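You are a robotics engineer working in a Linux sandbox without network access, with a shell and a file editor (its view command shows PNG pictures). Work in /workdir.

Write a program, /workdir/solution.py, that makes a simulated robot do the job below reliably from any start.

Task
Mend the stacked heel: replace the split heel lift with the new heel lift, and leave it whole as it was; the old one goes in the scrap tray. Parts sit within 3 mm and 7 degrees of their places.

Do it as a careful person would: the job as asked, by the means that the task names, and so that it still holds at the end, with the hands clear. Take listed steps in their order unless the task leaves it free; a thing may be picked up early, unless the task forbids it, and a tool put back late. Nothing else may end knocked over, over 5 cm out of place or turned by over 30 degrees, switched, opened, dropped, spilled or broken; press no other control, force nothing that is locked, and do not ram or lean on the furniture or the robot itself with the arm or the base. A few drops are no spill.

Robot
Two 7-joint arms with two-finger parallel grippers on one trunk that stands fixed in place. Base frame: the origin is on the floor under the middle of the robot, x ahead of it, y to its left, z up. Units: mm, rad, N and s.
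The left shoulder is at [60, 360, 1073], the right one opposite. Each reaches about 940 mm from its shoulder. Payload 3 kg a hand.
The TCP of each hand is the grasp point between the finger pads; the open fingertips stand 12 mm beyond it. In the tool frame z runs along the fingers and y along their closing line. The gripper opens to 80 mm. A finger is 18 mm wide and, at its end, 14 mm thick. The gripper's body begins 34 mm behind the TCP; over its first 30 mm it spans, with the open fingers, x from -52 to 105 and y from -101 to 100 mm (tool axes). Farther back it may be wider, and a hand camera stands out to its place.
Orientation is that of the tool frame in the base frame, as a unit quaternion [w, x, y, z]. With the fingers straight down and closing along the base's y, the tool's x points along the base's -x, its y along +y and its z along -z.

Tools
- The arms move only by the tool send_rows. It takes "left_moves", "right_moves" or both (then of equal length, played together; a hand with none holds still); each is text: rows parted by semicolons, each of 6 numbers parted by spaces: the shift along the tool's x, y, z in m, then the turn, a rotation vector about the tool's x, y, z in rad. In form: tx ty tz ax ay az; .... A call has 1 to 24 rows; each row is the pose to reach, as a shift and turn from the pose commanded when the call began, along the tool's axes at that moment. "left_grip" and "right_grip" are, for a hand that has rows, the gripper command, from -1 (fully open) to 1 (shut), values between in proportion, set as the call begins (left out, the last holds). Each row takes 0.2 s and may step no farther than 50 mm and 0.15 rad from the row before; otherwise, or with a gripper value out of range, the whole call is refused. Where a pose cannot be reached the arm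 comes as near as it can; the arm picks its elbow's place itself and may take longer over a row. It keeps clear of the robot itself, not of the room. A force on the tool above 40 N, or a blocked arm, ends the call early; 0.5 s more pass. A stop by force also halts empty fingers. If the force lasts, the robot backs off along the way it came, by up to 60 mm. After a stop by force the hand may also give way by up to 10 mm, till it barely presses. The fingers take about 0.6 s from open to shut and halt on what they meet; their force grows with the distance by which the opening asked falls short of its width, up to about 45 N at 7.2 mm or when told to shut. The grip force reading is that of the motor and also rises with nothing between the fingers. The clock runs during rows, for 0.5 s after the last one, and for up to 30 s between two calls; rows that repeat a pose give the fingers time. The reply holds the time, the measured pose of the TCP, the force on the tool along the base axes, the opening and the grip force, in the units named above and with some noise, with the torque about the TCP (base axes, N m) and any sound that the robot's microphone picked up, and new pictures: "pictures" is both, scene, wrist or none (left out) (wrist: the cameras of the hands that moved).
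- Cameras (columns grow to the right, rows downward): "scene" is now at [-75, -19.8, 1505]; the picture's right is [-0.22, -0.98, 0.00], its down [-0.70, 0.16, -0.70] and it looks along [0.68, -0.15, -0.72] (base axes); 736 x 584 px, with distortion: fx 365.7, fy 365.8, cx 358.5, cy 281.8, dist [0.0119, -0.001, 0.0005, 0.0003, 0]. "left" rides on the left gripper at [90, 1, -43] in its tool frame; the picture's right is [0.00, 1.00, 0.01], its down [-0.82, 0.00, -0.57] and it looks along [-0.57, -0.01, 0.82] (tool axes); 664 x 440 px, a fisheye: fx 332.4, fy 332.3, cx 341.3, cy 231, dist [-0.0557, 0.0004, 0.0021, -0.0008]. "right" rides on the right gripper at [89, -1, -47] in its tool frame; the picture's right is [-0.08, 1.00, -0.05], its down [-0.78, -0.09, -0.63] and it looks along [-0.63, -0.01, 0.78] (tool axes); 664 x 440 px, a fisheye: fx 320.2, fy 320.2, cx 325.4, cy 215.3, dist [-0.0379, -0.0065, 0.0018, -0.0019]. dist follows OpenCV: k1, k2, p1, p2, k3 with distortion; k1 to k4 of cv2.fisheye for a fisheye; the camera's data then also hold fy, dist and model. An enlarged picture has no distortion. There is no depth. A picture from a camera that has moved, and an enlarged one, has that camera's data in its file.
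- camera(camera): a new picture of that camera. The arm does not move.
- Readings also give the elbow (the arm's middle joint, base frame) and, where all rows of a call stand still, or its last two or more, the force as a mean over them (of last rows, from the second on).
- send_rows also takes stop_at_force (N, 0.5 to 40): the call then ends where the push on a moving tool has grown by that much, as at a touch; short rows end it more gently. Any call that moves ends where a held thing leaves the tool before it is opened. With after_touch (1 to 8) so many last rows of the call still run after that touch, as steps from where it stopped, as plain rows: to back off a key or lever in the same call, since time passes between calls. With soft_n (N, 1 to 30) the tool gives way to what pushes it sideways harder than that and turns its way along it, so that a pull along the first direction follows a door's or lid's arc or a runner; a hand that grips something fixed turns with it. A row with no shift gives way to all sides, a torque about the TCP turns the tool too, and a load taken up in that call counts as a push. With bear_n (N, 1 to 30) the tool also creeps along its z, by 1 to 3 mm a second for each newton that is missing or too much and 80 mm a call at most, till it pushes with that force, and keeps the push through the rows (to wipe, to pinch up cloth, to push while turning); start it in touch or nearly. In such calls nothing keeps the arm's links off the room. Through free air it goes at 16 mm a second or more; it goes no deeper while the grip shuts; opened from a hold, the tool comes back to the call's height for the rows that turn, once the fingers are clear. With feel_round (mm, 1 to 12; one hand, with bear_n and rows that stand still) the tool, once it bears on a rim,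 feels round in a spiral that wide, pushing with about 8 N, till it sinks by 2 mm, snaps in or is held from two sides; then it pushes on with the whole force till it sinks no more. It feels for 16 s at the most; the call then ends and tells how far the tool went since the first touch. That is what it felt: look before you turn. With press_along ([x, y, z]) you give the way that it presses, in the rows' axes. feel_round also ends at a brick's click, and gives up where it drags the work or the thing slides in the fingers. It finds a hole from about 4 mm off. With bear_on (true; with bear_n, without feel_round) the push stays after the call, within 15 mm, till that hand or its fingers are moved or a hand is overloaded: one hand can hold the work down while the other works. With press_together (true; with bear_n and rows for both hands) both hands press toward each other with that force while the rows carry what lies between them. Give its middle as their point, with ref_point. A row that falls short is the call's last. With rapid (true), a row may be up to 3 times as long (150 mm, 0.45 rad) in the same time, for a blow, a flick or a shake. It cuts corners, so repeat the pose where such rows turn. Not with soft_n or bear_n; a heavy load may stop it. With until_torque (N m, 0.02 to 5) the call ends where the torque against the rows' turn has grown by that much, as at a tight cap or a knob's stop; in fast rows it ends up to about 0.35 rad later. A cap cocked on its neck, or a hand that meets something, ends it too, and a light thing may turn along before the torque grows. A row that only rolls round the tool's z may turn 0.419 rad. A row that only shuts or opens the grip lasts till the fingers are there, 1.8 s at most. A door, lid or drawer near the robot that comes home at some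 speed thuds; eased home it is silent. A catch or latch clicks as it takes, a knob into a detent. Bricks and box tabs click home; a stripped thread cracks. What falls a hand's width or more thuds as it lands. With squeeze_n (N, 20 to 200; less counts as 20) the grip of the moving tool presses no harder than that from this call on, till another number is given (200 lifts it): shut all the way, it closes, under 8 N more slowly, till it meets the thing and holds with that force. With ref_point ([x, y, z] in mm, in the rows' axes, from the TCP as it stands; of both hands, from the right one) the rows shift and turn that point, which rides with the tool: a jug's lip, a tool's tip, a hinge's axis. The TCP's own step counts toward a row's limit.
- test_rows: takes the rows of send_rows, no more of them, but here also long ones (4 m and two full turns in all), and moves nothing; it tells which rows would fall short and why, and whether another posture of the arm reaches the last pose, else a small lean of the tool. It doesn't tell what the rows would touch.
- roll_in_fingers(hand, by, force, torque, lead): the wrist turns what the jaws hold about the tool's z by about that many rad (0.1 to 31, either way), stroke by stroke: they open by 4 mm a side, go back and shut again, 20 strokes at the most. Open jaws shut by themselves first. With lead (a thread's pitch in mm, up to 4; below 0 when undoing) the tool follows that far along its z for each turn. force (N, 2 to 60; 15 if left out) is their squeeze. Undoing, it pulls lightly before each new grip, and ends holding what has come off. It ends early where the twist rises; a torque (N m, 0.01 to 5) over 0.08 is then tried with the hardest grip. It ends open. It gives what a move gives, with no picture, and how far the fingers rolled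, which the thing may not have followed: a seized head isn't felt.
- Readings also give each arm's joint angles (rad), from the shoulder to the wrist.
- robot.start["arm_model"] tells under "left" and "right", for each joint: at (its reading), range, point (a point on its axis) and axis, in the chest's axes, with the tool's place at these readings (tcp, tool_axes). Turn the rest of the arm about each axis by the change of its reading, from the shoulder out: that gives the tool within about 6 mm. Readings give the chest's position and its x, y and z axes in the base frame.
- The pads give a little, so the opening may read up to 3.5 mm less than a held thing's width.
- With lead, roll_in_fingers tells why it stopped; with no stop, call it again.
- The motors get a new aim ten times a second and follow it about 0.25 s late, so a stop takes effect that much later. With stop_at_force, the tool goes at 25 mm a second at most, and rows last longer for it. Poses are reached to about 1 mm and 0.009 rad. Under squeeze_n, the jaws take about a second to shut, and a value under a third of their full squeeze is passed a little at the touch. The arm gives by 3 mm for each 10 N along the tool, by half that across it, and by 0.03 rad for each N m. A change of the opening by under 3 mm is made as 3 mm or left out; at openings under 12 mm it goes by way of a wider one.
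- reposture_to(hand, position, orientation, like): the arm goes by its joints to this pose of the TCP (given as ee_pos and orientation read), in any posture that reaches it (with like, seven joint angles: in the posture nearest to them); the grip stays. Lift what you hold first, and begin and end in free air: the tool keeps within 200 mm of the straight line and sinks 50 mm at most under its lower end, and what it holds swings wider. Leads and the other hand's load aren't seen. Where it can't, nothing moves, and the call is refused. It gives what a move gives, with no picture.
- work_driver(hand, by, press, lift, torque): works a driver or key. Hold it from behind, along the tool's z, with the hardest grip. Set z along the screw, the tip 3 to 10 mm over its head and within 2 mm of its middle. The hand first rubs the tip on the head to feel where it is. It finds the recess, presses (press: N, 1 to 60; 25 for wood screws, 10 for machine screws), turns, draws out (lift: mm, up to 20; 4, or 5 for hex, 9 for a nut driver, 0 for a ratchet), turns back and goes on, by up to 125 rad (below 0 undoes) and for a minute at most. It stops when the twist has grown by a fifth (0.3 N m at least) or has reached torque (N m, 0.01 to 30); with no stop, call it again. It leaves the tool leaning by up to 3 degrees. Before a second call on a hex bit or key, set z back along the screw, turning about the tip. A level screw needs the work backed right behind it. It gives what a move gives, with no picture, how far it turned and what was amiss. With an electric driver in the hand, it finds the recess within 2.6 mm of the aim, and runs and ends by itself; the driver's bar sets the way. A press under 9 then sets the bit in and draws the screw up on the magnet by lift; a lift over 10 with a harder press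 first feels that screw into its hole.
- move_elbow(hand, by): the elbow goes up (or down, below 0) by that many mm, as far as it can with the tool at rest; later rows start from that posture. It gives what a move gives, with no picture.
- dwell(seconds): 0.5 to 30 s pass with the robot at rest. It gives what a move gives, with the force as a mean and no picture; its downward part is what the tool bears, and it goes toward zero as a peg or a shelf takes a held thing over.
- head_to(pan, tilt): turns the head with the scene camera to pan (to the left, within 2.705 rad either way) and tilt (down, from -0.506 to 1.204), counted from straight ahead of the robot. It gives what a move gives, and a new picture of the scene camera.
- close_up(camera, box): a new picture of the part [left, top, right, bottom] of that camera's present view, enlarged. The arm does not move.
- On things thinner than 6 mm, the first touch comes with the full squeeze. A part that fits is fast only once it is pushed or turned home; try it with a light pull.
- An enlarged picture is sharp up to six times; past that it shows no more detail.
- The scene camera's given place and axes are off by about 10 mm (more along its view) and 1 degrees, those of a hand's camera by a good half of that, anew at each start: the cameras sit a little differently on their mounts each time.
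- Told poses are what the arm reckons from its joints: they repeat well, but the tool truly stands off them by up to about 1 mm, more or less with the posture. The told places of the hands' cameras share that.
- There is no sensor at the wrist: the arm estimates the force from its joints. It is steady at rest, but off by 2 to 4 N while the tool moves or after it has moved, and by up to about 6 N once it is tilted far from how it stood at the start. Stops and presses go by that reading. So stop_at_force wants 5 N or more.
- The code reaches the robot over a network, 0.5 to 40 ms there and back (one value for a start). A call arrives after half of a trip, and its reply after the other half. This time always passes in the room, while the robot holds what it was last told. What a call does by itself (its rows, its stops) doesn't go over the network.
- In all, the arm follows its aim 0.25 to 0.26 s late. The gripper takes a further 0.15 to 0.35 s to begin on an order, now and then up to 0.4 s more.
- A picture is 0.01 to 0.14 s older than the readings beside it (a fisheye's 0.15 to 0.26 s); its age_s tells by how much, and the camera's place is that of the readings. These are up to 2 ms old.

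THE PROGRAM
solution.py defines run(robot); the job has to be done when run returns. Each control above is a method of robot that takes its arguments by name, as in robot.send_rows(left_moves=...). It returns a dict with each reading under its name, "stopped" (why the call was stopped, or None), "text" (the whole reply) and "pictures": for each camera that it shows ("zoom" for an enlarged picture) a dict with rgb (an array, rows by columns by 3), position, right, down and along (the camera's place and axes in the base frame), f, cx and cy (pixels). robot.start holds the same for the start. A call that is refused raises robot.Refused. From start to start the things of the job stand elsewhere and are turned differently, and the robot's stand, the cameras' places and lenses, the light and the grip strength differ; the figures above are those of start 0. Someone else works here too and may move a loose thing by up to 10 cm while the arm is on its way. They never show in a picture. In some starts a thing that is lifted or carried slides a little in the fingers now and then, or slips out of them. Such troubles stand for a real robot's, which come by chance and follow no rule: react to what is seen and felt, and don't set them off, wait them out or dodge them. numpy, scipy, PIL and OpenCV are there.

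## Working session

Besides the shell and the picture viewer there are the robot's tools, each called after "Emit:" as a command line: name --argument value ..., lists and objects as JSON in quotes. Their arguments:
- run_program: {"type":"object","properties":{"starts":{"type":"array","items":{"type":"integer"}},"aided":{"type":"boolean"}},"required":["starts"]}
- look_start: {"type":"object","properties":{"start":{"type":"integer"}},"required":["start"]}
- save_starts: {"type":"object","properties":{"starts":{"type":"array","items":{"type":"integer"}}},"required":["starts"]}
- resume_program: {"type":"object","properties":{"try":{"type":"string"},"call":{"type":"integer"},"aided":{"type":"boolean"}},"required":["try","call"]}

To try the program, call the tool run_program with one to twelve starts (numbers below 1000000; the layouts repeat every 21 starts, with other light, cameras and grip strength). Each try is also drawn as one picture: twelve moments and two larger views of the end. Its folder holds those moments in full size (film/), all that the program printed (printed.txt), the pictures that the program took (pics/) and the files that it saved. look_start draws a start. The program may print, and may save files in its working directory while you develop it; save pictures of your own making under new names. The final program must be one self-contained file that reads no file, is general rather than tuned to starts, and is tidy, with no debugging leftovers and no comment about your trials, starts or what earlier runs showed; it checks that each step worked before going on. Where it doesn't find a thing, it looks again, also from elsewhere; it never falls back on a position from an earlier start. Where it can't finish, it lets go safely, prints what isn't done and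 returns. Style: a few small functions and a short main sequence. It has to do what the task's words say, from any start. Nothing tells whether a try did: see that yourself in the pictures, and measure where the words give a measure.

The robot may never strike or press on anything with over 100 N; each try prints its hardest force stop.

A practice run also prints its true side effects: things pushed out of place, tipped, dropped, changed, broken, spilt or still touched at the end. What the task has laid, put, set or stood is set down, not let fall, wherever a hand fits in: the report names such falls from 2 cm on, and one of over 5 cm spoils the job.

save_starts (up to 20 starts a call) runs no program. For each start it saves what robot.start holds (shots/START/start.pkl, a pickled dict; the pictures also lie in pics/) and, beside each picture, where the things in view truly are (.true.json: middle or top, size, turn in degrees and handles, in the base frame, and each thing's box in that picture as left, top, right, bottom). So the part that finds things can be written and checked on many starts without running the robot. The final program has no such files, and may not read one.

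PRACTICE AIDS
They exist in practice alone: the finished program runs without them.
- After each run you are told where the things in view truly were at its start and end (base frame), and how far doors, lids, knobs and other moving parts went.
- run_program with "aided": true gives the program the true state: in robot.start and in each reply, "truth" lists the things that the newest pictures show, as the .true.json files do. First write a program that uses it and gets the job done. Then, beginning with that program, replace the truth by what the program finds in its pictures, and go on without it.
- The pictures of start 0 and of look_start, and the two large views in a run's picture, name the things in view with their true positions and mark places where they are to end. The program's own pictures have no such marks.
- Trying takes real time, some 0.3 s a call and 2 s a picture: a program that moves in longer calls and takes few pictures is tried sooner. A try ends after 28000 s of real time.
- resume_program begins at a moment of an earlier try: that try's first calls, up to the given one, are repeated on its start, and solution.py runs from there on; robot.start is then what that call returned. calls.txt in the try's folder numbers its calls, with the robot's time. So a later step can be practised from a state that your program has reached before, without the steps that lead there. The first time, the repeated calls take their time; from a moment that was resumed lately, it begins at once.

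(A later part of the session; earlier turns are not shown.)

```bash
cd /workdir && cat p3.py
```

```text
# ---------------------------------------------------------------- the workshop

GOOD_FIT = 0.58
JAW_PLAY = 10.0
TIGHT = 40
SNAG = 300
TRIES = 14


@dataclass
class Layer:
    name: str
    level: int
    place: np.ndarray | None = None
    warmth: float | None = None
    laid: bool = False
    tight: bool = False

    @cached_property
    def model(self):
        return layer_model(self.level)


class Shop:
    """The robot and what it knows of the work."""

    def __init__(self, robot):
        head = robot.start["pictures"]["scene"]
        self.last_spot = np.add(head["position"], np.multiply(head["along"], 1050))
        self.arms = [Arm(robot, "right"), Arm(robot, "left")]
        self.main = self.style = self.heel = self.bench = self.tray = None
        self.layers = []

    @property
    def clear_z(self):
        return self.heel[2, 3] + 60

    @property
    def holder(self):
        return next((arm for arm in self.arms if arm.loaded), None)

    def other(self, arm):
        return next(other for other in self.arms if other is not arm)

    def nearest_arms(self, point):
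        return sorted(self.arms, key=lambda arm: arm.distance(point))

    def plain_grip(self, level):
        return grip_pose(level, *self.style)

    def over_heel(self, height):
        return self.heel @ pose(height * UP, yaw_of(self.plain_grip(TIP_LEVEL)))

    def within_tray(self, points):
        """How far inside the middle of the tray's wall these points lie, seen from above."""
        return (TRAY[:2] / 2 - 1.5 - np.abs(apply(inv(self.tray), points)[..., :2])).min(-1)

    def seat(self, level):
        return raised(self.heel, THICK * (level - TIP_LEVEL))

    def reaches(self, arm, hand):
        return arm.slack(hand) > 0 and arm.slack(raised(hand, self.clear_z - hand[2, 3])) > 0

    def stow(self, arm):
        home = arm.polar(-0.25 * arm.mid_turn, 370, arm.shoulder[2] + 30)
        if not close(arm.hand, home, 15, 0.1):
            arm.rise(home[2, 3] - 80)
            arm.go(home, stop_at_force=18)
            arm.unwind()

    def make_room(self, arm, goal):
        if norm(self.other(arm).hand[:2, 3] - goal[:2, 3]) < 450:
            self.stow(self.other(arm))

    def travel(self, arm, goal):
        """Up, across at a clear height, and down."""
        self.make_room(arm, goal)
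        arm.rise(self.clear_z)
        self.attempt(arm, raised(goal, max(self.clear_z - goal[2, 3], 0)), 35)
        if goal[2, 3] < self.clear_z:
            self.descend(arm, goal)

    def carry(self, arm, goal):
        """Across as low as there is room, so that a layer that slips has no long fall, and then down."""
        self.make_room(arm, goal)
        line = arm.line(goal)
        track = spaced(line, 8)
        track[:, 2] = ndimage.maximum_filter1d(self.bench.carry_heights(poses(track)), 3)
        track[:, 2] = ndimage.grey_closing(track[:, 2], 9, mode="nearest")
        track[-1, 2] = max(track[-1, 2], goal[2, 3])
        print("# carry", (track[::3, 2] - self.bench.height).round().astype(int).tolist())
        arm.check(arm.follow(np.r_[line[:1], track], 22))
        self.descend(arm, goal)

    def descend(self, arm, goal):
        self.attempt(arm, goal, 10, stop_at_force=10)

    def attempt(self, arm, goal, step, **options):
        """Move to the goal; one that can't be reached is remembered, to be avoided next time."""
        arrived = arm.go(goal, step, **options)
        if not arrived and self.bench and (arm.loaded or not arm.shut):
            self.bench.bumps.append(goal)
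        arm.check(arrived)

    def recover(self, why):
        print(f"Trying again: {why}")
        for arm in self.arms:
            if arm.shut and not arm.loaded:
                self.last_spot = arm.hand[:3, 3]
                arm.jaws(80)
            if self.heel is not None and arm.hand[2, 3] < self.clear_z - 5:
                arm.go(raised(arm.hand, 35 if arm.loaded else self.clear_z - arm.hand[2, 3]), 15)
            if "out of reach" in str(why) and not arm.loaded:
                with suppress(Miss):
                    self.stow(arm)

    def persist(self, step, *args):
        for _ in range(2):
            try:
                return step(self, *args)
            except Miss as why:
                self.recover(why)
        return step(self, *args)


# ---------------------------------------------------------------- finding the heel

def stripe_rays(view, count):
    """Directions in which the view shows stripes like the heel's: dark over light over red."""
    headings, dips = np.meshgrid(np.arctan2(*view.camera[1::-1, 2]) + span(1.2, 0.003), np.arange(0.2, 1.3, 0.003))
    rays = np.dstack([np.cos(headings) * np.cos(dips), np.sin(headings) * np.cos(dips), -np.sin(dips)])
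    pixels = view.project(view.camera[:3, 3] + rays)
    tone = cv2.blur(sample(view.tone, pixels), (5, 1))
    light, red = tone.mean(2), tone[..., 0] - tone[..., 2]
    score = 0
    for k in (2, 3, 4, 5, 7):
        signs = [light - np.roll(light, k, 0), light - np.roll(light, 2 * k, 0),
                 1.5 * (np.roll(red, -k, 0) - np.roll(red, k, 0)), 3 * (np.roll(red, -k, 0) - np.roll(red, -2 * k, 0))]
        score = np.maximum(score, cv2.blur(np.min(signs, 0), (2 * k, 1)) * view.inside(pixels))
    peaks = (score > 0) & (score == ndimage.maximum_filter(score, 45))
    return rays[peaks][np.argsort(-score[peaks])[:count]]


def spot_heel(shop):
    """The heel's rough pose; the search begins where the head looks."""
    for arm, aside in product(shop.nearest_arms(shop.last_spot), (0.0, -0.4, 0.4, -0.9, 0.9)):
        radius = np.clip(arm.distance(shop.last_spot) - 200, 330, 480 - 100 * abs(aside))
        lookout = arm.polar(arm.bearing(shop.last_spot) + aside, radius, arm.shoulder[2] + 30)
        shop.make_room(arm, lookout)
        arm.move(lookout)
        view = arm.look()
        for ray in stripe_rays(view, 5):
            centres = view.camera[:3, 3] + np.outer(np.geomspace(200, 750, 28), ray)
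            zoom = arm.look_at(centres[14], 85)
            fit, place = fit_flat(zoom, layer_model(TIP_LEVEL), centres + 1.5 * THICK * UP, 50)
            print("# spot", ray.round(2), round(fit, 2), show(place), support(zoom, stack_model(TIP_LEVEL), place))
            if fit > GOOD_FIT and support(zoom, stack_model(TIP_LEVEL), place) > GOOD_FIT:
                return place
    raise Miss("the heel was not found")


def choose_arm(shop):
    """The arm that works at the heel, and its style of grip: if it can, with the camera away from the sole."""
    for arm, style in product(shop.nearest_arms(shop.heel[:3, 3]), ((0, 0.0), (2, 0.15))):
        if shop.reaches(arm, shop.seat(1) @ grip_pose(1, *style)):
            return arm, style
    raise Miss("the heel is out of reach")


def circle_round(shop, arm, model, place):
    """Views of a level thing from several sides, and its pose as each of them has it."""
    views, places = [], []
    stops = (0, 0, 70), (0, 70, 40), (1.3, 0, 30), (0, -70, 110), (0, 0, 0), (-0.8, 0, 70), (-1.4, 0, 0)
    for turn, aside, height in stops:
        point = place[:3, 3]
        shop.travel(arm, arm.toward(point, shop.clear_z + height) @ pose((0, aside, 0), turn))
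        view = arm.look_at(point - THICK * UP, 58 if views else 85)
< truncated lines 232-517 >
... for start, cost in zip(starts, np.max(cramp, 0)):
            if shop.reaches(shop.main, start) and shop.main.slack(shift @ start) > 0:
                options.append((cost + 10 * abs(start[2, 0]) + 6 * spot.any() + 2 * abs(side), start, shift, opening))
    return min(options, key=lambda option: option[0])


def free_spots(shop):
    """Points of bare bench with room for a layer, each with a cost for being far, cramped or near the edge."""
    room, points = shop.bench.room()[::5, ::5], shop.bench.points[::5, ::5]
    for other in shop.layers:
        if other.place is not None:
            room = np.minimum(room, norm(points[..., :2] - other.place[:2, 3], axis=2) - 35)
    points, room = points[room > 40], room[room > 40]
    offsets = apply(inv(shop.heel), points)[:, :2]
    far = norm(offsets, axis=1) / 40 + 10 * (offsets[:, 0] > 0)
    brink = (np.maximum(190 - shop.bench.depth(points), 0) / 35) ** 2
    return zip(points, far + brink + np.interp(room, (40, 48, 60), (200, 4, 0)))


def parking_pose(shop, arm, grip):
    """A hand pose that lays the held layer on the bench, where the working hand can take it with the plain grip."""
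    main, plain = shop.main, shop.plain_grip(0)
    now, later = arm.coordinates(arm.hand)[6], main.coordinates(shop.heel @ plain)[6]
    lays, takes, costs = [], [], []
    for (point, cost), yaw in product(free_spots(shop), np.arange(8) * np.pi / 4):
        spot = pose(point + THICK * UP, yaw_of(shop.heel) + yaw)
        take = spot @ plain
        lay = arm.stretched_to(spot, grip) if main.slack(take) > 15 else None
        if lay is not None:
            cost += abs(arm.coordinates(lay)[6] - now) + abs(main.coordinates(take)[6] - later)
            cost += 100 * norm((lay @ inv(grip))[2, :2]) + 50 * abs(lay[2, 1])
            lays.append(lay)
            takes.append(take)
            costs.append(cost + max(60 - min(main.slack(take), arm.slack(lay)), 0) / 20)
    if lays:
        costs = costs + shop.bench.crowding(lays) + shop.bench.crowding(takes)
    return cheapest(lays, costs, f"the {arm.side} hand reaches no free spot on the bench")


def tray_pose(shop, arm, body):
    """A hand pose that sets these points of its own on the tray's floor, leaning only as far as it has to."""
    hands, costs = [], []
    leans = sorted(grid(span(0.6, 0.15), span(0.6, 0.15), [0]), key=norm)
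    for lean, yaw in product(leans, np.radians(np.arange(0, 360, 15))):
        if norm(lean) > 0.7 or 60 * norm(lean) > min(costs, default=BLOCKED):
            break
        hand = twist(np.r_[0, 0, 0, lean]) @ pose(yaw=yaw)
        low, high = apply(hand, body).min(0), apply(hand, body).max(0)
        middle, play = (low + high)[:2] / 2, (TRAY - 6 - high + low)[:2] / 2 - 3.5
        for shift in grid(span(1, 0.5), span(1, 0.5)) * play if play.min() > 0 else []:
            goal = shop.tray @ pose((*(shift - middle), TRAY_FLOOR - TRAY[2] - low[2])) @ hand
            if shop.reaches(arm, goal):
                hands.append(goal)
                costs.append(60 * norm(lean) + 30 * abs(hand[2, 1]) + 2 * max(9 - (play - np.abs(shift)).min(), 0)
                             + abs(wrap(yaw_of(goal) - yaw_of(arm.hand))) + shop.bench.crowding([goal])[0])
    return cheapest(hands, costs, "the hand can't get into the tray")


# ---------------------------------------------------------------- handling layers

def confirm(arm, layer, place, enough=GOOD_FIT):
    """The layer's exact pose, provided that it still lies at this place."""
    layer.place = look_again(arm, layer, place, enough=enough)
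    if layer.place is None or not close(layer.place, place, 15, 0.15):
        raise Miss(f"the {layer.name} does not lie as expected")
    return layer.place


def check_held(arm, layer):
    if not arm.loaded:
        raise Miss(f"the {layer.name} slipped out of the fingers")


def drag(shop, start, shift, opening):
    """Press lightly on what lies under the fingertips at this pose, and draw it along."""
    arm = shop.main
    arm.jaws(opening)
    shop.travel(arm, raised(start, 12))
    arm.feel(raised(start, -8), 6)
    arm.go(shift @ raised(arm.hand, -2.5), 4, stop_at_force=18)
    arm.rise(shop.clear_z)
    arm.jaws(80)


def grasp(shop, arm, layer, hand):
    """Feel down to this hand pose and shut the jaws on the layer."""
    if arm.feel(hand, 8) > 4:
        shop.bench.bumps.append(hand)
        raise Miss(f"a finger met something beside the {layer.name}")
    arm.jaws(0, 0.7 if arm.reply["stopped"] else 0)
    shop.last_spot = layer.place[:3, 3]
    arm.grip, layer.place, layer.laid = inv(layer.place) @ arm.hand, None, False
    if not arm.loaded or abs(arm.opening - breadth(layer, arm.grip)) > 6:
        arm.jaws(80)
        raise Miss(f"the fingers missed the {layer.name}")


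def loosen(shop, tip):
    """Pull the tip off its tight seat by its breast and back, where the pads hold best, and leave it on the pins."""
    arm = shop.main
    hand = max((shop.heel @ grip_pose(TIP_LEVEL, quarter, 0) for quarter in (1, 3)),
               key=lambda hand: np.cos(yaw_of(hand) - arm.bearing(hand[:3, 3])))
    arm.jaws(length(TIP_LEVEL) + 14)
    shop.travel(arm, raised(hand, 15))
    grasp(shop, arm, tip, raised(hand, -2))
    arm.move(raised(arm.hand, 15), 3)
    arm.feel(raised(hand, -0.5), 8)
    let_go(shop, arm, tip, arm.opening + 16)


def pick(shop, layer):
    """Take the layer from its place; gives the arm that holds it."""
    cost, arm, grip = choose_grip(shop, layer)
    print("# grip", round(cost, 1), arm and arm.side, arm and show(grip))
    if cost > TIGHT and layer.place[2, 3] < shop.bench.height + 2 * THICK:
        drag_cost, start, shift, opening = choose_drag(shop, layer)
        print("# drag", round(drag_cost, 1), opening and (show(start), show(shift), opening))
        if drag_cost + TIGHT < min(cost, BLOCKED):
            shop.last_spot, layer.place = (shift @ layer.place)[:3, 3], None
            drag(shop, start, shift, opening)
            raise Miss(f"the {layer.name} had to be drawn into the open first")
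    if cost >= BLOCKED:
        raise Miss(f"no hand can get at the {layer.name}")
    place, shop.last_spot = layer.place, layer.place[:3, 3]
    if not arm.calibrated:
        place = calibrate(arm, *circle_round(shop, arm, layer.model, place), layer.model, place[2, 3])
    arm.jaws(breadth(layer, grip) + JAW_PLAY)
    shop.travel(arm, raised(place @ grip, 60))
    place = confirm(arm, layer, place)
    shop.descend(arm, place @ grip @ pose(15 * UP))
    place = confirm(arm, layer, place, 0.48)
    if close(place, shop.seat(layer.level), 2, 0.05):
        shop.heel = shop.heel @ twist(untwist(inv(shop.seat(layer.level)) @ place) * (0.4, 0.4, 0, 0, 0, 0.4))
    grasp(shop, arm, layer, place @ grip)
    on_pins = norm(place[:2, 3] - shop.heel[:2, 3]) < 35
    arm.move(raised(arm.hand, 18 + on_pins * (shop.heel[2, 3] - place[2, 3])), 4)
    check_held(arm, layer)
    return arm


def let_go(shop, arm, layer, opening):
    """Release the layer where it bears, back off, and see how it lies."""
    check_held(arm, layer)
    place = arm.hand @ inv(arm.grip)
    shop.last_spot, layer.laid, layer.tight = place[:3, 3], True, False
    arm.jaws(opening, 1.5)
    arm.move(raised(arm.hand, 65), 15)
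    layer.place = look_again(arm, layer, levelled(place)) if arm.calibrated else None


def set_down(shop, arm, layer, hand, opening):
    """Carry the held layer to this hand pose, less what it has slid, and lower it until it bears."""
    place = hand @ inv(arm.grip)
    shop.carry(arm, raised(hand, 35))
    if arm.calibrated:
        look_in_hand(arm, layer)
    hand = raised(hand, lowest(place, layer) - lowest(hand @ inv(arm.grip), layer))
    shop.descend(arm, raised(hand, 12))
    if arm.feel(raised(hand, -1.5), 8) > 9 and arm.loaded:
        shop.bench.bumps.append(hand)
        raise Miss(f"the {layer.name} met something before it was down")
    let_go(shop, arm, layer, opening)


def hand_over(shop, giver, layer):
    """Turn the layer over by passing it to the other hand, which takes it crosswise from its other face."""
    def aside(arm):
        return pose(point + (-50, 0.55 * arm.shoulder[1], 0), arm.mid_turn)

    taker = shop.other(giver)
    parking_pose(shop, taker, grip_pose(layer.level, 1, 0))  # raises Miss if the taker could not set it down
    points = [np.array((x, y, shop.clear_z + 40)) for x, y in ((730, 0), (620, 220), (620, -220))]
    point = max(points, key=shop.bench.depth)
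    shop.travel(giver, aside(giver))
    giver.move(pose(point, roll=2 * giver.mid_turn) @ pose(yaw=giver.mid_turn))
    if not look_in_hand(giver, layer):
        raise Miss(f"the {layer.name} can't be made out in the hand")
    place, across = giver.hand @ inv(giver.grip), abs(giver.grip[1, 1]) > 0.7
    takes = [place @ grip_pose(layer.level, quarter + across, 0) @ pose(-UP) for quarter in (0, 2)]
    take = min(takes, key=lambda hand: abs(taker.coordinates(hand)[6]))
    taker.jaws(80)
    for hand in (aside(taker), take @ pose(90 * UP), take @ pose(30 * UP)):
        taker.move(hand)
    if taker.go(take, 4, stop_at_force=12):
        taker.jaws(0)
    taker.grip = inv(place) @ taker.hand
    keeper, free = (taker, giver) if taker.loaded else (giver, taker)
    free.jaws(80)
    free.move(free.hand @ pose(90 * UP), 15)
    free.move(aside(free))
    shop.travel(keeper, keeper.stretched_to(pose(point, keeper.bearing(point) + keeper.mid_turn)))


def park(shop, arm, layer):
    """Set the held layer down on the bench, or first turn it the right way up."""
    if arm.grip[2, 2] < 0:
        hand_over(shop, arm, layer)
    else:
        set_down(shop, arm, layer, parking_pose(shop, arm, arm.grip), arm.opening + 16)


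def ready_tray(shop, layer):
    """Draw the tray a little nearer if the hand could not lay the layer in it where it stands."""
    arm, middle = shop.main, shop.tray[:3, 3]
    with suppress(Miss):
        tray_pose(shop, arm, 1.1 * handful(layer, shop.plain_grip(layer.level)))
        return
    way = pose(yaw=arm.bearing(middle))[:3, 0] + shop.bench.front[0]
    try:
        drag(shop, tray_pose(shop, arm, fingertips(14)), pose(-33 * way / norm(way)), 14)
    except Miss as why:
        shop.recover(why)
    locate_tray(shop, search(shop, middle))


def scrap(shop, arm, layer):
    """Lay the held layer in the tray, which is looked at again afterwards."""
    try:
        set_down(shop, arm, layer, tray_pose(shop, arm, handful(layer, arm.grip)), arm.opening + 8)
    finally:
        locate_tray(shop, search(shop, shop.tray[:3, 3]))


def thread(arm, entry, depth):
    """Feel the held layer on to the pins, which it meets at the hand pose `entry`, and slide it down them."""
    arm.move(raised(entry, 4), 3, stop_at_force=8)
    if arm.feel(raised(entry, -5), 10) > 3.5 and arm.loaded:
        arm.send([arm.aim] * 2, bear_n=10, feel_round=3)
    for force in (10, 14, 18):
        left = arm.hand[2, 3] - entry[2, 3] + depth
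        if arm.loaded and 1.8 < left < depth - 1:
            arm.feel(raised(entry, 4 - depth - 0.7 * force), force)
    if arm.loaded and entry[2, 3] - arm.hand[2, 3] < 2.5:
        raise Miss("the holes did not find the pins")


def stack(shop, arm, layer):
    """Put the held layer on the heel; one that sits awkwardly in the hand is set down to be taken anew."""
    def sits_well():
        plain = close(arm.grip, shop.plain_grip(layer.level), 12, 0.36)
        return arm is shop.main and plain and arm.slack(entry @ arm.grip) > 0

    entry = raised(shop.heel, THICK - PINS_BELOW_TOP)
    if sits_well():
        shop.carry(arm, raised(entry, 12) @ arm.grip)
    if not (sits_well() and look_in_hand(arm, layer) and sits_well()):
        return park(shop, arm, layer)
    thread(arm, entry @ arm.grip, entry[2, 3] - shop.seat(layer.level)[2, 3])
    return let_go(shop, arm, layer, arm.opening + 16)


def is_parked(shop, layer):
    return layer.place[2, 3] < shop.bench.height + 50


def is_scrapped(shop, layer):
    corners = apply(inv(shop.tray) @ layer.place, layer.model[:, 0])
    return (np.abs(corners[:, :2]) < TRAY[:2] / 2 + 2).all() and corners[:, 2].max() < 2


def is_stacked(shop, layer):
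    proud = 2.5 if layer.level == TIP_LEVEL else 0.0
    return close(layer.place, raised(shop.seat(layer.level), proud), 2.5 + proud, 0.1)


def bring(shop, layer, put, is_done):
    """Pick and put a layer until it is seen where it should be."""
    for _ in range(TRIES):
        if shop.holder is None and layer.place is None:
            layer.place = shop.persist(locate, layer)
        if layer.laid and is_done(shop, layer):
            return
        try:
            if layer.tight and shop.holder is None and is_stacked(shop, layer):
                loosen(shop, layer)
            else:
                put(shop, shop.holder or pick(shop, layer), layer)
        except Miss as why:
            shop.recover(why)
    raise Miss(f"could not {put.__name__} the {layer.name}")


def press_home(shop):
    for force in (28, 32, 35):
        height = press_top(shop, force)
        print("# pressed", height - shop.heel[2, 3])
        if height < shop.heel[2, 3] + 0.45:
            return
    raise Miss("the rubber tip did not go home")


def check_scrap(shop, layer):
    """See that the layer still lies in the tray, and put it back if not."""
    locate_tray(shop, search(shop, shop.tray[:3, 3]))
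    shop.last_spot, layer.place = layer.place[:3, 3], look_again(shop.main, layer, layer.place)
    bring(shop, layer, scrap, is_scrapped)


def leave(shop):
    """Lower what is still held until it bears, let go of it, and take the hands out of the way."""
    arm = shop.holder
    if arm:
        with suppress(Miss):
            shop.travel(arm, raised(parking_pose(shop, arm, np.eye(4)), 40))
        arm.feel(raised(arm.hand, shop.bench.height - arm.hand[2, 3]), 8)
        arm.jaws(80, 1.5)
    for arm in shop.arms:
        with suppress(Miss):
            if arm.has_moved:
                shop.stow(arm)


# ---------------------------------------------------------------- the job

def mend(shop):
    level = shop.persist(measure_heel)
    upper = [Layer(f"lift {k + 1}", k, shop.seat(k)) for k in range(level + 1, TIP_LEVEL)]
    upper.append(Layer("rubber tip", TIP_LEVEL, shop.heel, tight=True))
    split, new = Layer("split lift", level, shop.seat(level)), Layer("new lift", level)
    shop.layers = [*upper, split, new]
    shop.persist(survey, new)
    ready_tray(shop, split)
    for layer in reversed(upper):
        bring(shop, layer, park, is_parked)
    bring(shop, split, scrap, is_scrapped)
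    for layer in (new, *upper):
        bring(shop, layer, stack, is_stacked)
    shop.persist(press_home)
    shop.persist(check_scrap, split)


def run(robot):
    shop = Shop(robot)
    try:
        mend(shop)
        print("The heel is mended.")
    except (Miss, robot.Refused) as why:
        print(f"The heel is not mended: {why}")
    finally:
        leave(shop)
```

```bash
cd /workdir && cat p2.py
```

```text
# ---------------------------------------------------------------- the bench

HAND_BODY = np.concatenate([grid((-22, 22), span(104, 26), [36]), grid((-32, 32), span(104, 26), (85, 140)),
                            grid((-108, -75), (-16, 16), (30, 65)), grid([53], (-18, 18), (45, 90)),
                            grid((-46, 46), [0], (110, 160))])
LOADED_HAND = np.concatenate([HAND_BODY, grid(span(32, 16), span(28, 14), [-15]), grid([0], (-42, 42), [-12])])
SHOE_DISCS = np.array([(-5, 38), (25, 38), (55, 38), (85, 44), (105, 44), (125, 45), (150, 42), (178, 34)])
TALLEST = 200.0
CLUTTER = 110.0
BLOCKED = 1000


class Bench:
    """A map of the bench top: where it is bare, where it ends, and how tall the things on it may be."""
    STEP, REACH = 2.5, 700

    def __init__(self, heel):
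        self.centre = heel[:3, 3] - HEEL_HEIGHT * UP
        self.height = self.centre[2]
        self.shoe = apply(heel, grid(SHOE_DISCS[:, 0], [0], [0]))
        self.bare, self.tops, self.lines, self.bumps = False, TALLEST, 0, []
        self.points = self.front = None

    def add(self, view, hand, loaded):
        plan, self.points = view.from_above(self.centre, self.REACH, self.STEP)
        rays = self.points - view.camera[:3, 3]
        limit = apply(hand, np.array([[-45.0 if loaded else -16.0, 0, -16]]))[0] - view.camera[:3, 3]
        seen = (rays @ np.cross(hand[:3, 1], limit) > 0) & (norm(rays, axis=2) < -1.6 * rays[..., 2])
        seen &= ndimage.minimum_filter(plan.picture["rgb"].max(2), 5) > 0
        light, colour = plan.tone.mean(2), np.log(plan.balanced + DARK)
        rough = cv2.morphologyEx(plan.tone, cv2.MORPH_GRADIENT, np.ones((3, 3))).max(2)
        even = seen & (rough < 0.06)
        shade = colour - np.median(colour[even & (light >= np.percentile(light[even], 60))], 0)
        plain = seen & (rough < 0.13) & (np.ptp(shade, axis=2) < 0.15) & (shade.mean(2) > -0.6)
        labels = ndimage.label(ndimage.binary_opening(plain, iterations=3))[0]
        bare = (labels > 0) & (np.bincount(labels.ravel())[labels] * self.STEP ** 2 > 20000)
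        self.bare = np.where(seen, bare, self.bare)
        self.lines |= cv2.Canny(np.uint8(60 * (light - np.log(DARK))), 25, 50) * seen
        for z in np.arange(0, TALLEST, 12):
            looked_through = sample(np.float32(bare), plan.project(self.points + z * UP)) > 0.5
            self.tops = np.minimum(self.tops, np.where(looked_through, z, TALLEST))

    def find_front(self):
        """The front edge is the longest straight line that runs between the shoe and the robot."""
        found = cv2.HoughLines(self.lines, 1, np.radians(0.25), 50)
        for distance, angle in [] if found is None else found.reshape(-1, 2):
            normal = np.array([np.cos(angle), -np.sin(angle), 0])
            offset = normal @ self.points[0, 0] + distance * self.STEP
            normal, offset = normal * np.sign(offset), abs(offset)
            if normal @ self.centre - offset > 90 and normal @ self.centre > 0.7 * norm(self.centre[:2]):
                self.front = normal, offset
                self.tops[self.depth(self.points) < 25] = 0
                return True
        return False

    def depth(self, points):
        """How far behind the front edge."""
        return points @ self.front[0] - self.front[1]

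    def read(self, chart, points):
        return sample(np.float32(chart), (points - self.points[0, 0])[..., :2] / (self.STEP, -self.STEP))

    def at_back(self):
        """The part behind the shoe, where things stand whose tops may pass for bare bench."""
        return self.depth(self.points) > self.depth(self.centre) + 60

    def room(self):
        """For each map point, the distance to the nearest thing or edge."""
        return ndimage.distance_transform_edt(self.bare & (self.depth(self.points) > 0) & ~self.at_back()) * self.STEP

    def beside_shoe(self, points):
        return (norm(points[..., None, :2] - self.shoe[:, :2], axis=-1) - SHOE_DISCS[:, 1]).min(-1)

    def crowding(self, hands):
        """A cost for each hand pose: small for space not seen empty, large for the shoe, the bench or a past bump."""
        points = apply(np.array(hands), HAND_BODY)
        heights = points[..., 2] - self.height
        gap = np.minimum(np.maximum(self.beside_shoe(points), heights - HEEL_HEIGHT), 2 * (heights - 3)).min(-1)
        bumps = sum(norm((points - apply(bump, HAND_BODY))[..., :2], axis=2).max(1) < 30 for bump in self.bumps)
        unseen = (self.read(self.tops, points) > heights).sum(-1)
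        return 3 * unseen + np.maximum(25 - gap, 0) + 100 * bumps + BLOCKED * (gap < 3)

    def intrusion(self, hands):
        """How deep each hand pose reaches into things that no view has seen past, the shoe aside."""
        solid = ndimage.binary_dilation((self.tops == TALLEST) & (self.beside_shoe(self.points) > 25), iterations=4)
        points = apply(hands, HAND_BODY)
        depths = self.read(ndimage.distance_transform_edt(solid) * self.STEP, points)
        return (depths * (points[..., 2] < self.height + CLUTTER)).max(-1)

    def carry_heights(self, hands):
        """How low a loaded hand may pass through each of these poses."""
        tops = np.max([self.tops, HEEL_HEIGHT * (self.beside_shoe(self.points) < 0), CLUTTER * self.at_back()], 0)
        points = apply(hands, LOADED_HAND)
        needed = (self.read(ndimage.maximum_filter(tops, 13), points) - points[..., 2]).max(1) + hands[:, 2, 3]
        return self.height + np.clip(needed + 15, 55, HEEL_HEIGHT + 32)


# ---------------------------------------------------------------- an arm

class Miss(Exception):
    """A step did not work; it may be tried again."""


TOOL_TO_HAND = pose(pitch=np.pi)
FOLDED, STRETCHED = 218.0, 683.0


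def spaced(track, step):
    """A track of hand coordinates, cut into steps that fit into one row each."""
    change = np.diff(track, axis=0)
    turn = norm(change[:, 3:6], axis=1) + np.abs(change[:, 6])
    rows = np.r_[0, np.cumsum(np.maximum(norm(change[:, :3], axis=1) / step, turn / 0.13) + 1e-6)]
    ticks = np.linspace(0, rows[-1], int(rows[-1]) + 2)
    return np.column_stack([np.interp(ticks, rows, column) for column in track.T])


def poses(track):
    return twist(track[:, :6]) @ twist(np.outer(track[:, 6], np.eye(6)[5]))


class Arm:
    """One arm with its camera. The hand's frame is the tool's, turned over: z up the wrist, x away from the camera."""

    def __init__(self, robot, side):
        self.robot, self.side = robot, side
        self.start = self.reply = robot.start
        self.shoulder = np.add(self.start["chest position"], self.start["arm_model"][side]["point"][0])
        self.mid_turn = np.pi / 4 if side == "right" else -np.pi / 4
        self.lens = View(self.start["pictures"][side])
        self.mount = inv(self.hand) @ self.lens.told
        self.fix, self.white, self.calibrated = np.eye(4), 1.0, False
        self.aim, self.grip, self.shut = self.hand, None, False

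    @property
    def hand(self):
        tool = pose(self.reply[f"{self.side}_ee_pos"])
        tool[:3, :3] = Rotation.from_quat(np.roll(self.reply[f"{self.side}_orientation"], -1)).as_matrix()
        return tool @ TOOL_TO_HAND

    @property
    def opening(self):
        return self.reply[f"{self.side}_grip_width"]

    @property
    def loaded(self):
        return self.shut and self.opening > 6 and self.reply[f"{self.side}_grip_force"] > 5

    @property
    def has_moved(self):
        return self.reply is not self.start

    def bearing(self, point):
        return np.arctan2(point[1] - self.shoulder[1], point[0] - self.shoulder[0])

    def distance(self, point):
        return norm(point[:2] - self.shoulder[:2])

    def polar(self, bearing, radius, z):
        return pose((*self.shoulder[:2], z), bearing) @ pose((radius, 0, 0))

    def toward(self, point, z, short=0.0, farthest=735.0):
        """An easy pose at this height that faces the point, over it or short of it."""
        return self.polar(self.bearing(point), np.clip(self.distance(point) - short, 320, farthest), z)

    def slack(self, hand):
        """How far within the arm's reach this pose lies; below 0 where the arm or the wrist's turn falls short."""
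        flange = (hand[:3, 3] - self.shoulder) @ hand[:3, :3] + 207 * UP
        turn = np.arctan2(flange[1], flange[0])
        if abs(wrap(turn + self.mid_turn)) > 2.8:
            return -1.0
        wrist = hand[:3, :3] @ (flange - (88 * np.cos(turn), 88 * np.sin(turn), 0))
        return min(STRETCHED - norm(wrist), norm(wrist[:2]) - FOLDED)

    def stretched_to(self, spot, grip=np.eye(4)):
        """The hand pose that holds a layer at this spot, tipped toward the shoulder if the arm is short; or None."""
        facing = pose(spot[:3, 3], self.bearing(spot[:3, 3]))
        hands = (facing @ pose(22 * lean * UP, pitch=-lean) @ inv(facing) @ spot @ grip for lean in (0, 0.2, 0.35, 0.5))
        return next((hand for hand in hands if self.slack(hand) > 3), None)

    def coordinates(self, hand):
        """A pose as its place, its lean and its turn, the last within the range that the wrist's stops allow."""
        lean = Rotation.align_vectors(hand[:3, 2], UP)[0]
        middle = self.bearing(hand[:3, 3]) + self.mid_turn
        turn = yaw_of(lean.inv().as_matrix() @ hand[:3, :3])
        return np.r_[hand[:3, 3], lean.as_rotvec(), middle + wrap(turn - middle)]

    def line(self, goal):
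        return np.array([self.coordinates(self.aim), self.coordinates(goal)])

    def send(self, hands, **options):
        """Play these poses; False if stopped. Rows count from the aim: where the hand is, or lower if it presses."""
        steps = TOOL_TO_HAND @ inv(self.aim) @ np.array(hands) @ TOOL_TO_HAND
        rows = [untwist(step) / (1e3, 1e3, 1e3, 1, 1, 1) for step in steps]
        options[f"{self.side}_moves"] = "; ".join(" ".join(f"{value:.5f}" for value in row) for row in rows)
        try:
            self.reply = self.robot.send_rows(**options)
        except self.robot.Refused as why:
            raise Miss(f"a move was refused ({why})") from why
        pressing = self.reply[f"{self.side}_force"][2] > 4 and not self.reply["stopped"]
        self.aim = raised(self.hand, min(hands[-1][2, 3] - self.hand[2, 3], 0) if pressing else 0)
        print("#", self.side, self.reply["t"], show(hands[-1]), "->", show(self.hand), self.reply[f"{self.side}_force"], self.opening, self.reply[f"{self.side}_grip_force"], (self.reply["stopped"] or "")[:75], [l for l in self.reply["text"].split("\n") if "heard" in l or "reach" in l or "felt" in l or "touch" in l])
        return not self.reply["stopped"]

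    def follow(self, track, step, **options):
        """Move along a track of coordinates; False if the hand did not get to its end."""
        hands = poses(np.r_[spaced(track, step)[1:], track[-1:]])
        parts = np.array_split(hands, len(hands) // 23 + 1)
        return all(self.send(part, **options) for part in parts) and close(self.hand, hands[-1], 8, 0.06)

    def go(self, goal, step=35.0, **options):
        return self.follow(self.line(goal), step, **options)

    def move(self, goal, step=35.0, **options):
        self.check(self.go(goal, step, **options))

    def check(self, arrived):
        if not arrived:
            raise Miss(f"the {self.side} hand did not arrive ({self.reply['stopped'] or 'out of reach'})")

    def unwind(self):
        """Take up the first posture again if the shoulder has wound itself toward a stop."""
        joints, position, orientation = (f"{self.side}_{name}" for name in ("joint angles", "ee_pos", "orientation"))
        if abs(self.reply[joints][2]) > 1.5:
            with suppress(self.robot.Refused):
                self.reply = self.robot.reposture_to(hand=self.side, position=self.reply[position],
                                                     orientation=self.reply[orientation], like=self.start[joints])
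            self.aim = self.hand
            print("# unwound", self.reply[joints])

    def rise(self, z):
        if self.hand[2, 3] < z - 5:
            self.move(raised(self.hand, z - self.hand[2, 3]), 25)

    def feel(self, goal, force):
        """Creep toward the goal until the hand is pushed back; gives how far above the goal it stands."""
        self.go(goal, 1.5, stop_at_force=force)
        return self.hand[2, 3] - goal[2, 3]

    def jaws(self, opening, ease=0.0):
        self.shut = opening == 0
        order = {f"{self.side}_grip": 1 - opening / 40}
        if abs(self.opening - opening) > 2 and not self.send([raised(self.hand, ease)] * 4, **order):
            self.send([self.hand] * 4, **order)

    def look(self):
        return View(self.robot.camera(camera=self.side)["pictures"][self.side], self.fix, self.white)

    def look_at(self, point, radius):
        camera = self.hand @ self.mount @ self.fix
        pixel = self.lens.project(point[None], camera)[0]
        half = min(self.lens.picture["f"] * np.arctan2(radius, norm(point - camera[:3, 3])), self.lens.size.min() / 2)
        pixel = np.clip(pixel, half, self.lens.size - half)
        reply = self.robot.close_up(camera=self.side, box=[int(v) for v in (*(pixel - half), *(pixel + half))])
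        return View(reply["pictures"]["zoom"], self.fix, self.white)
```

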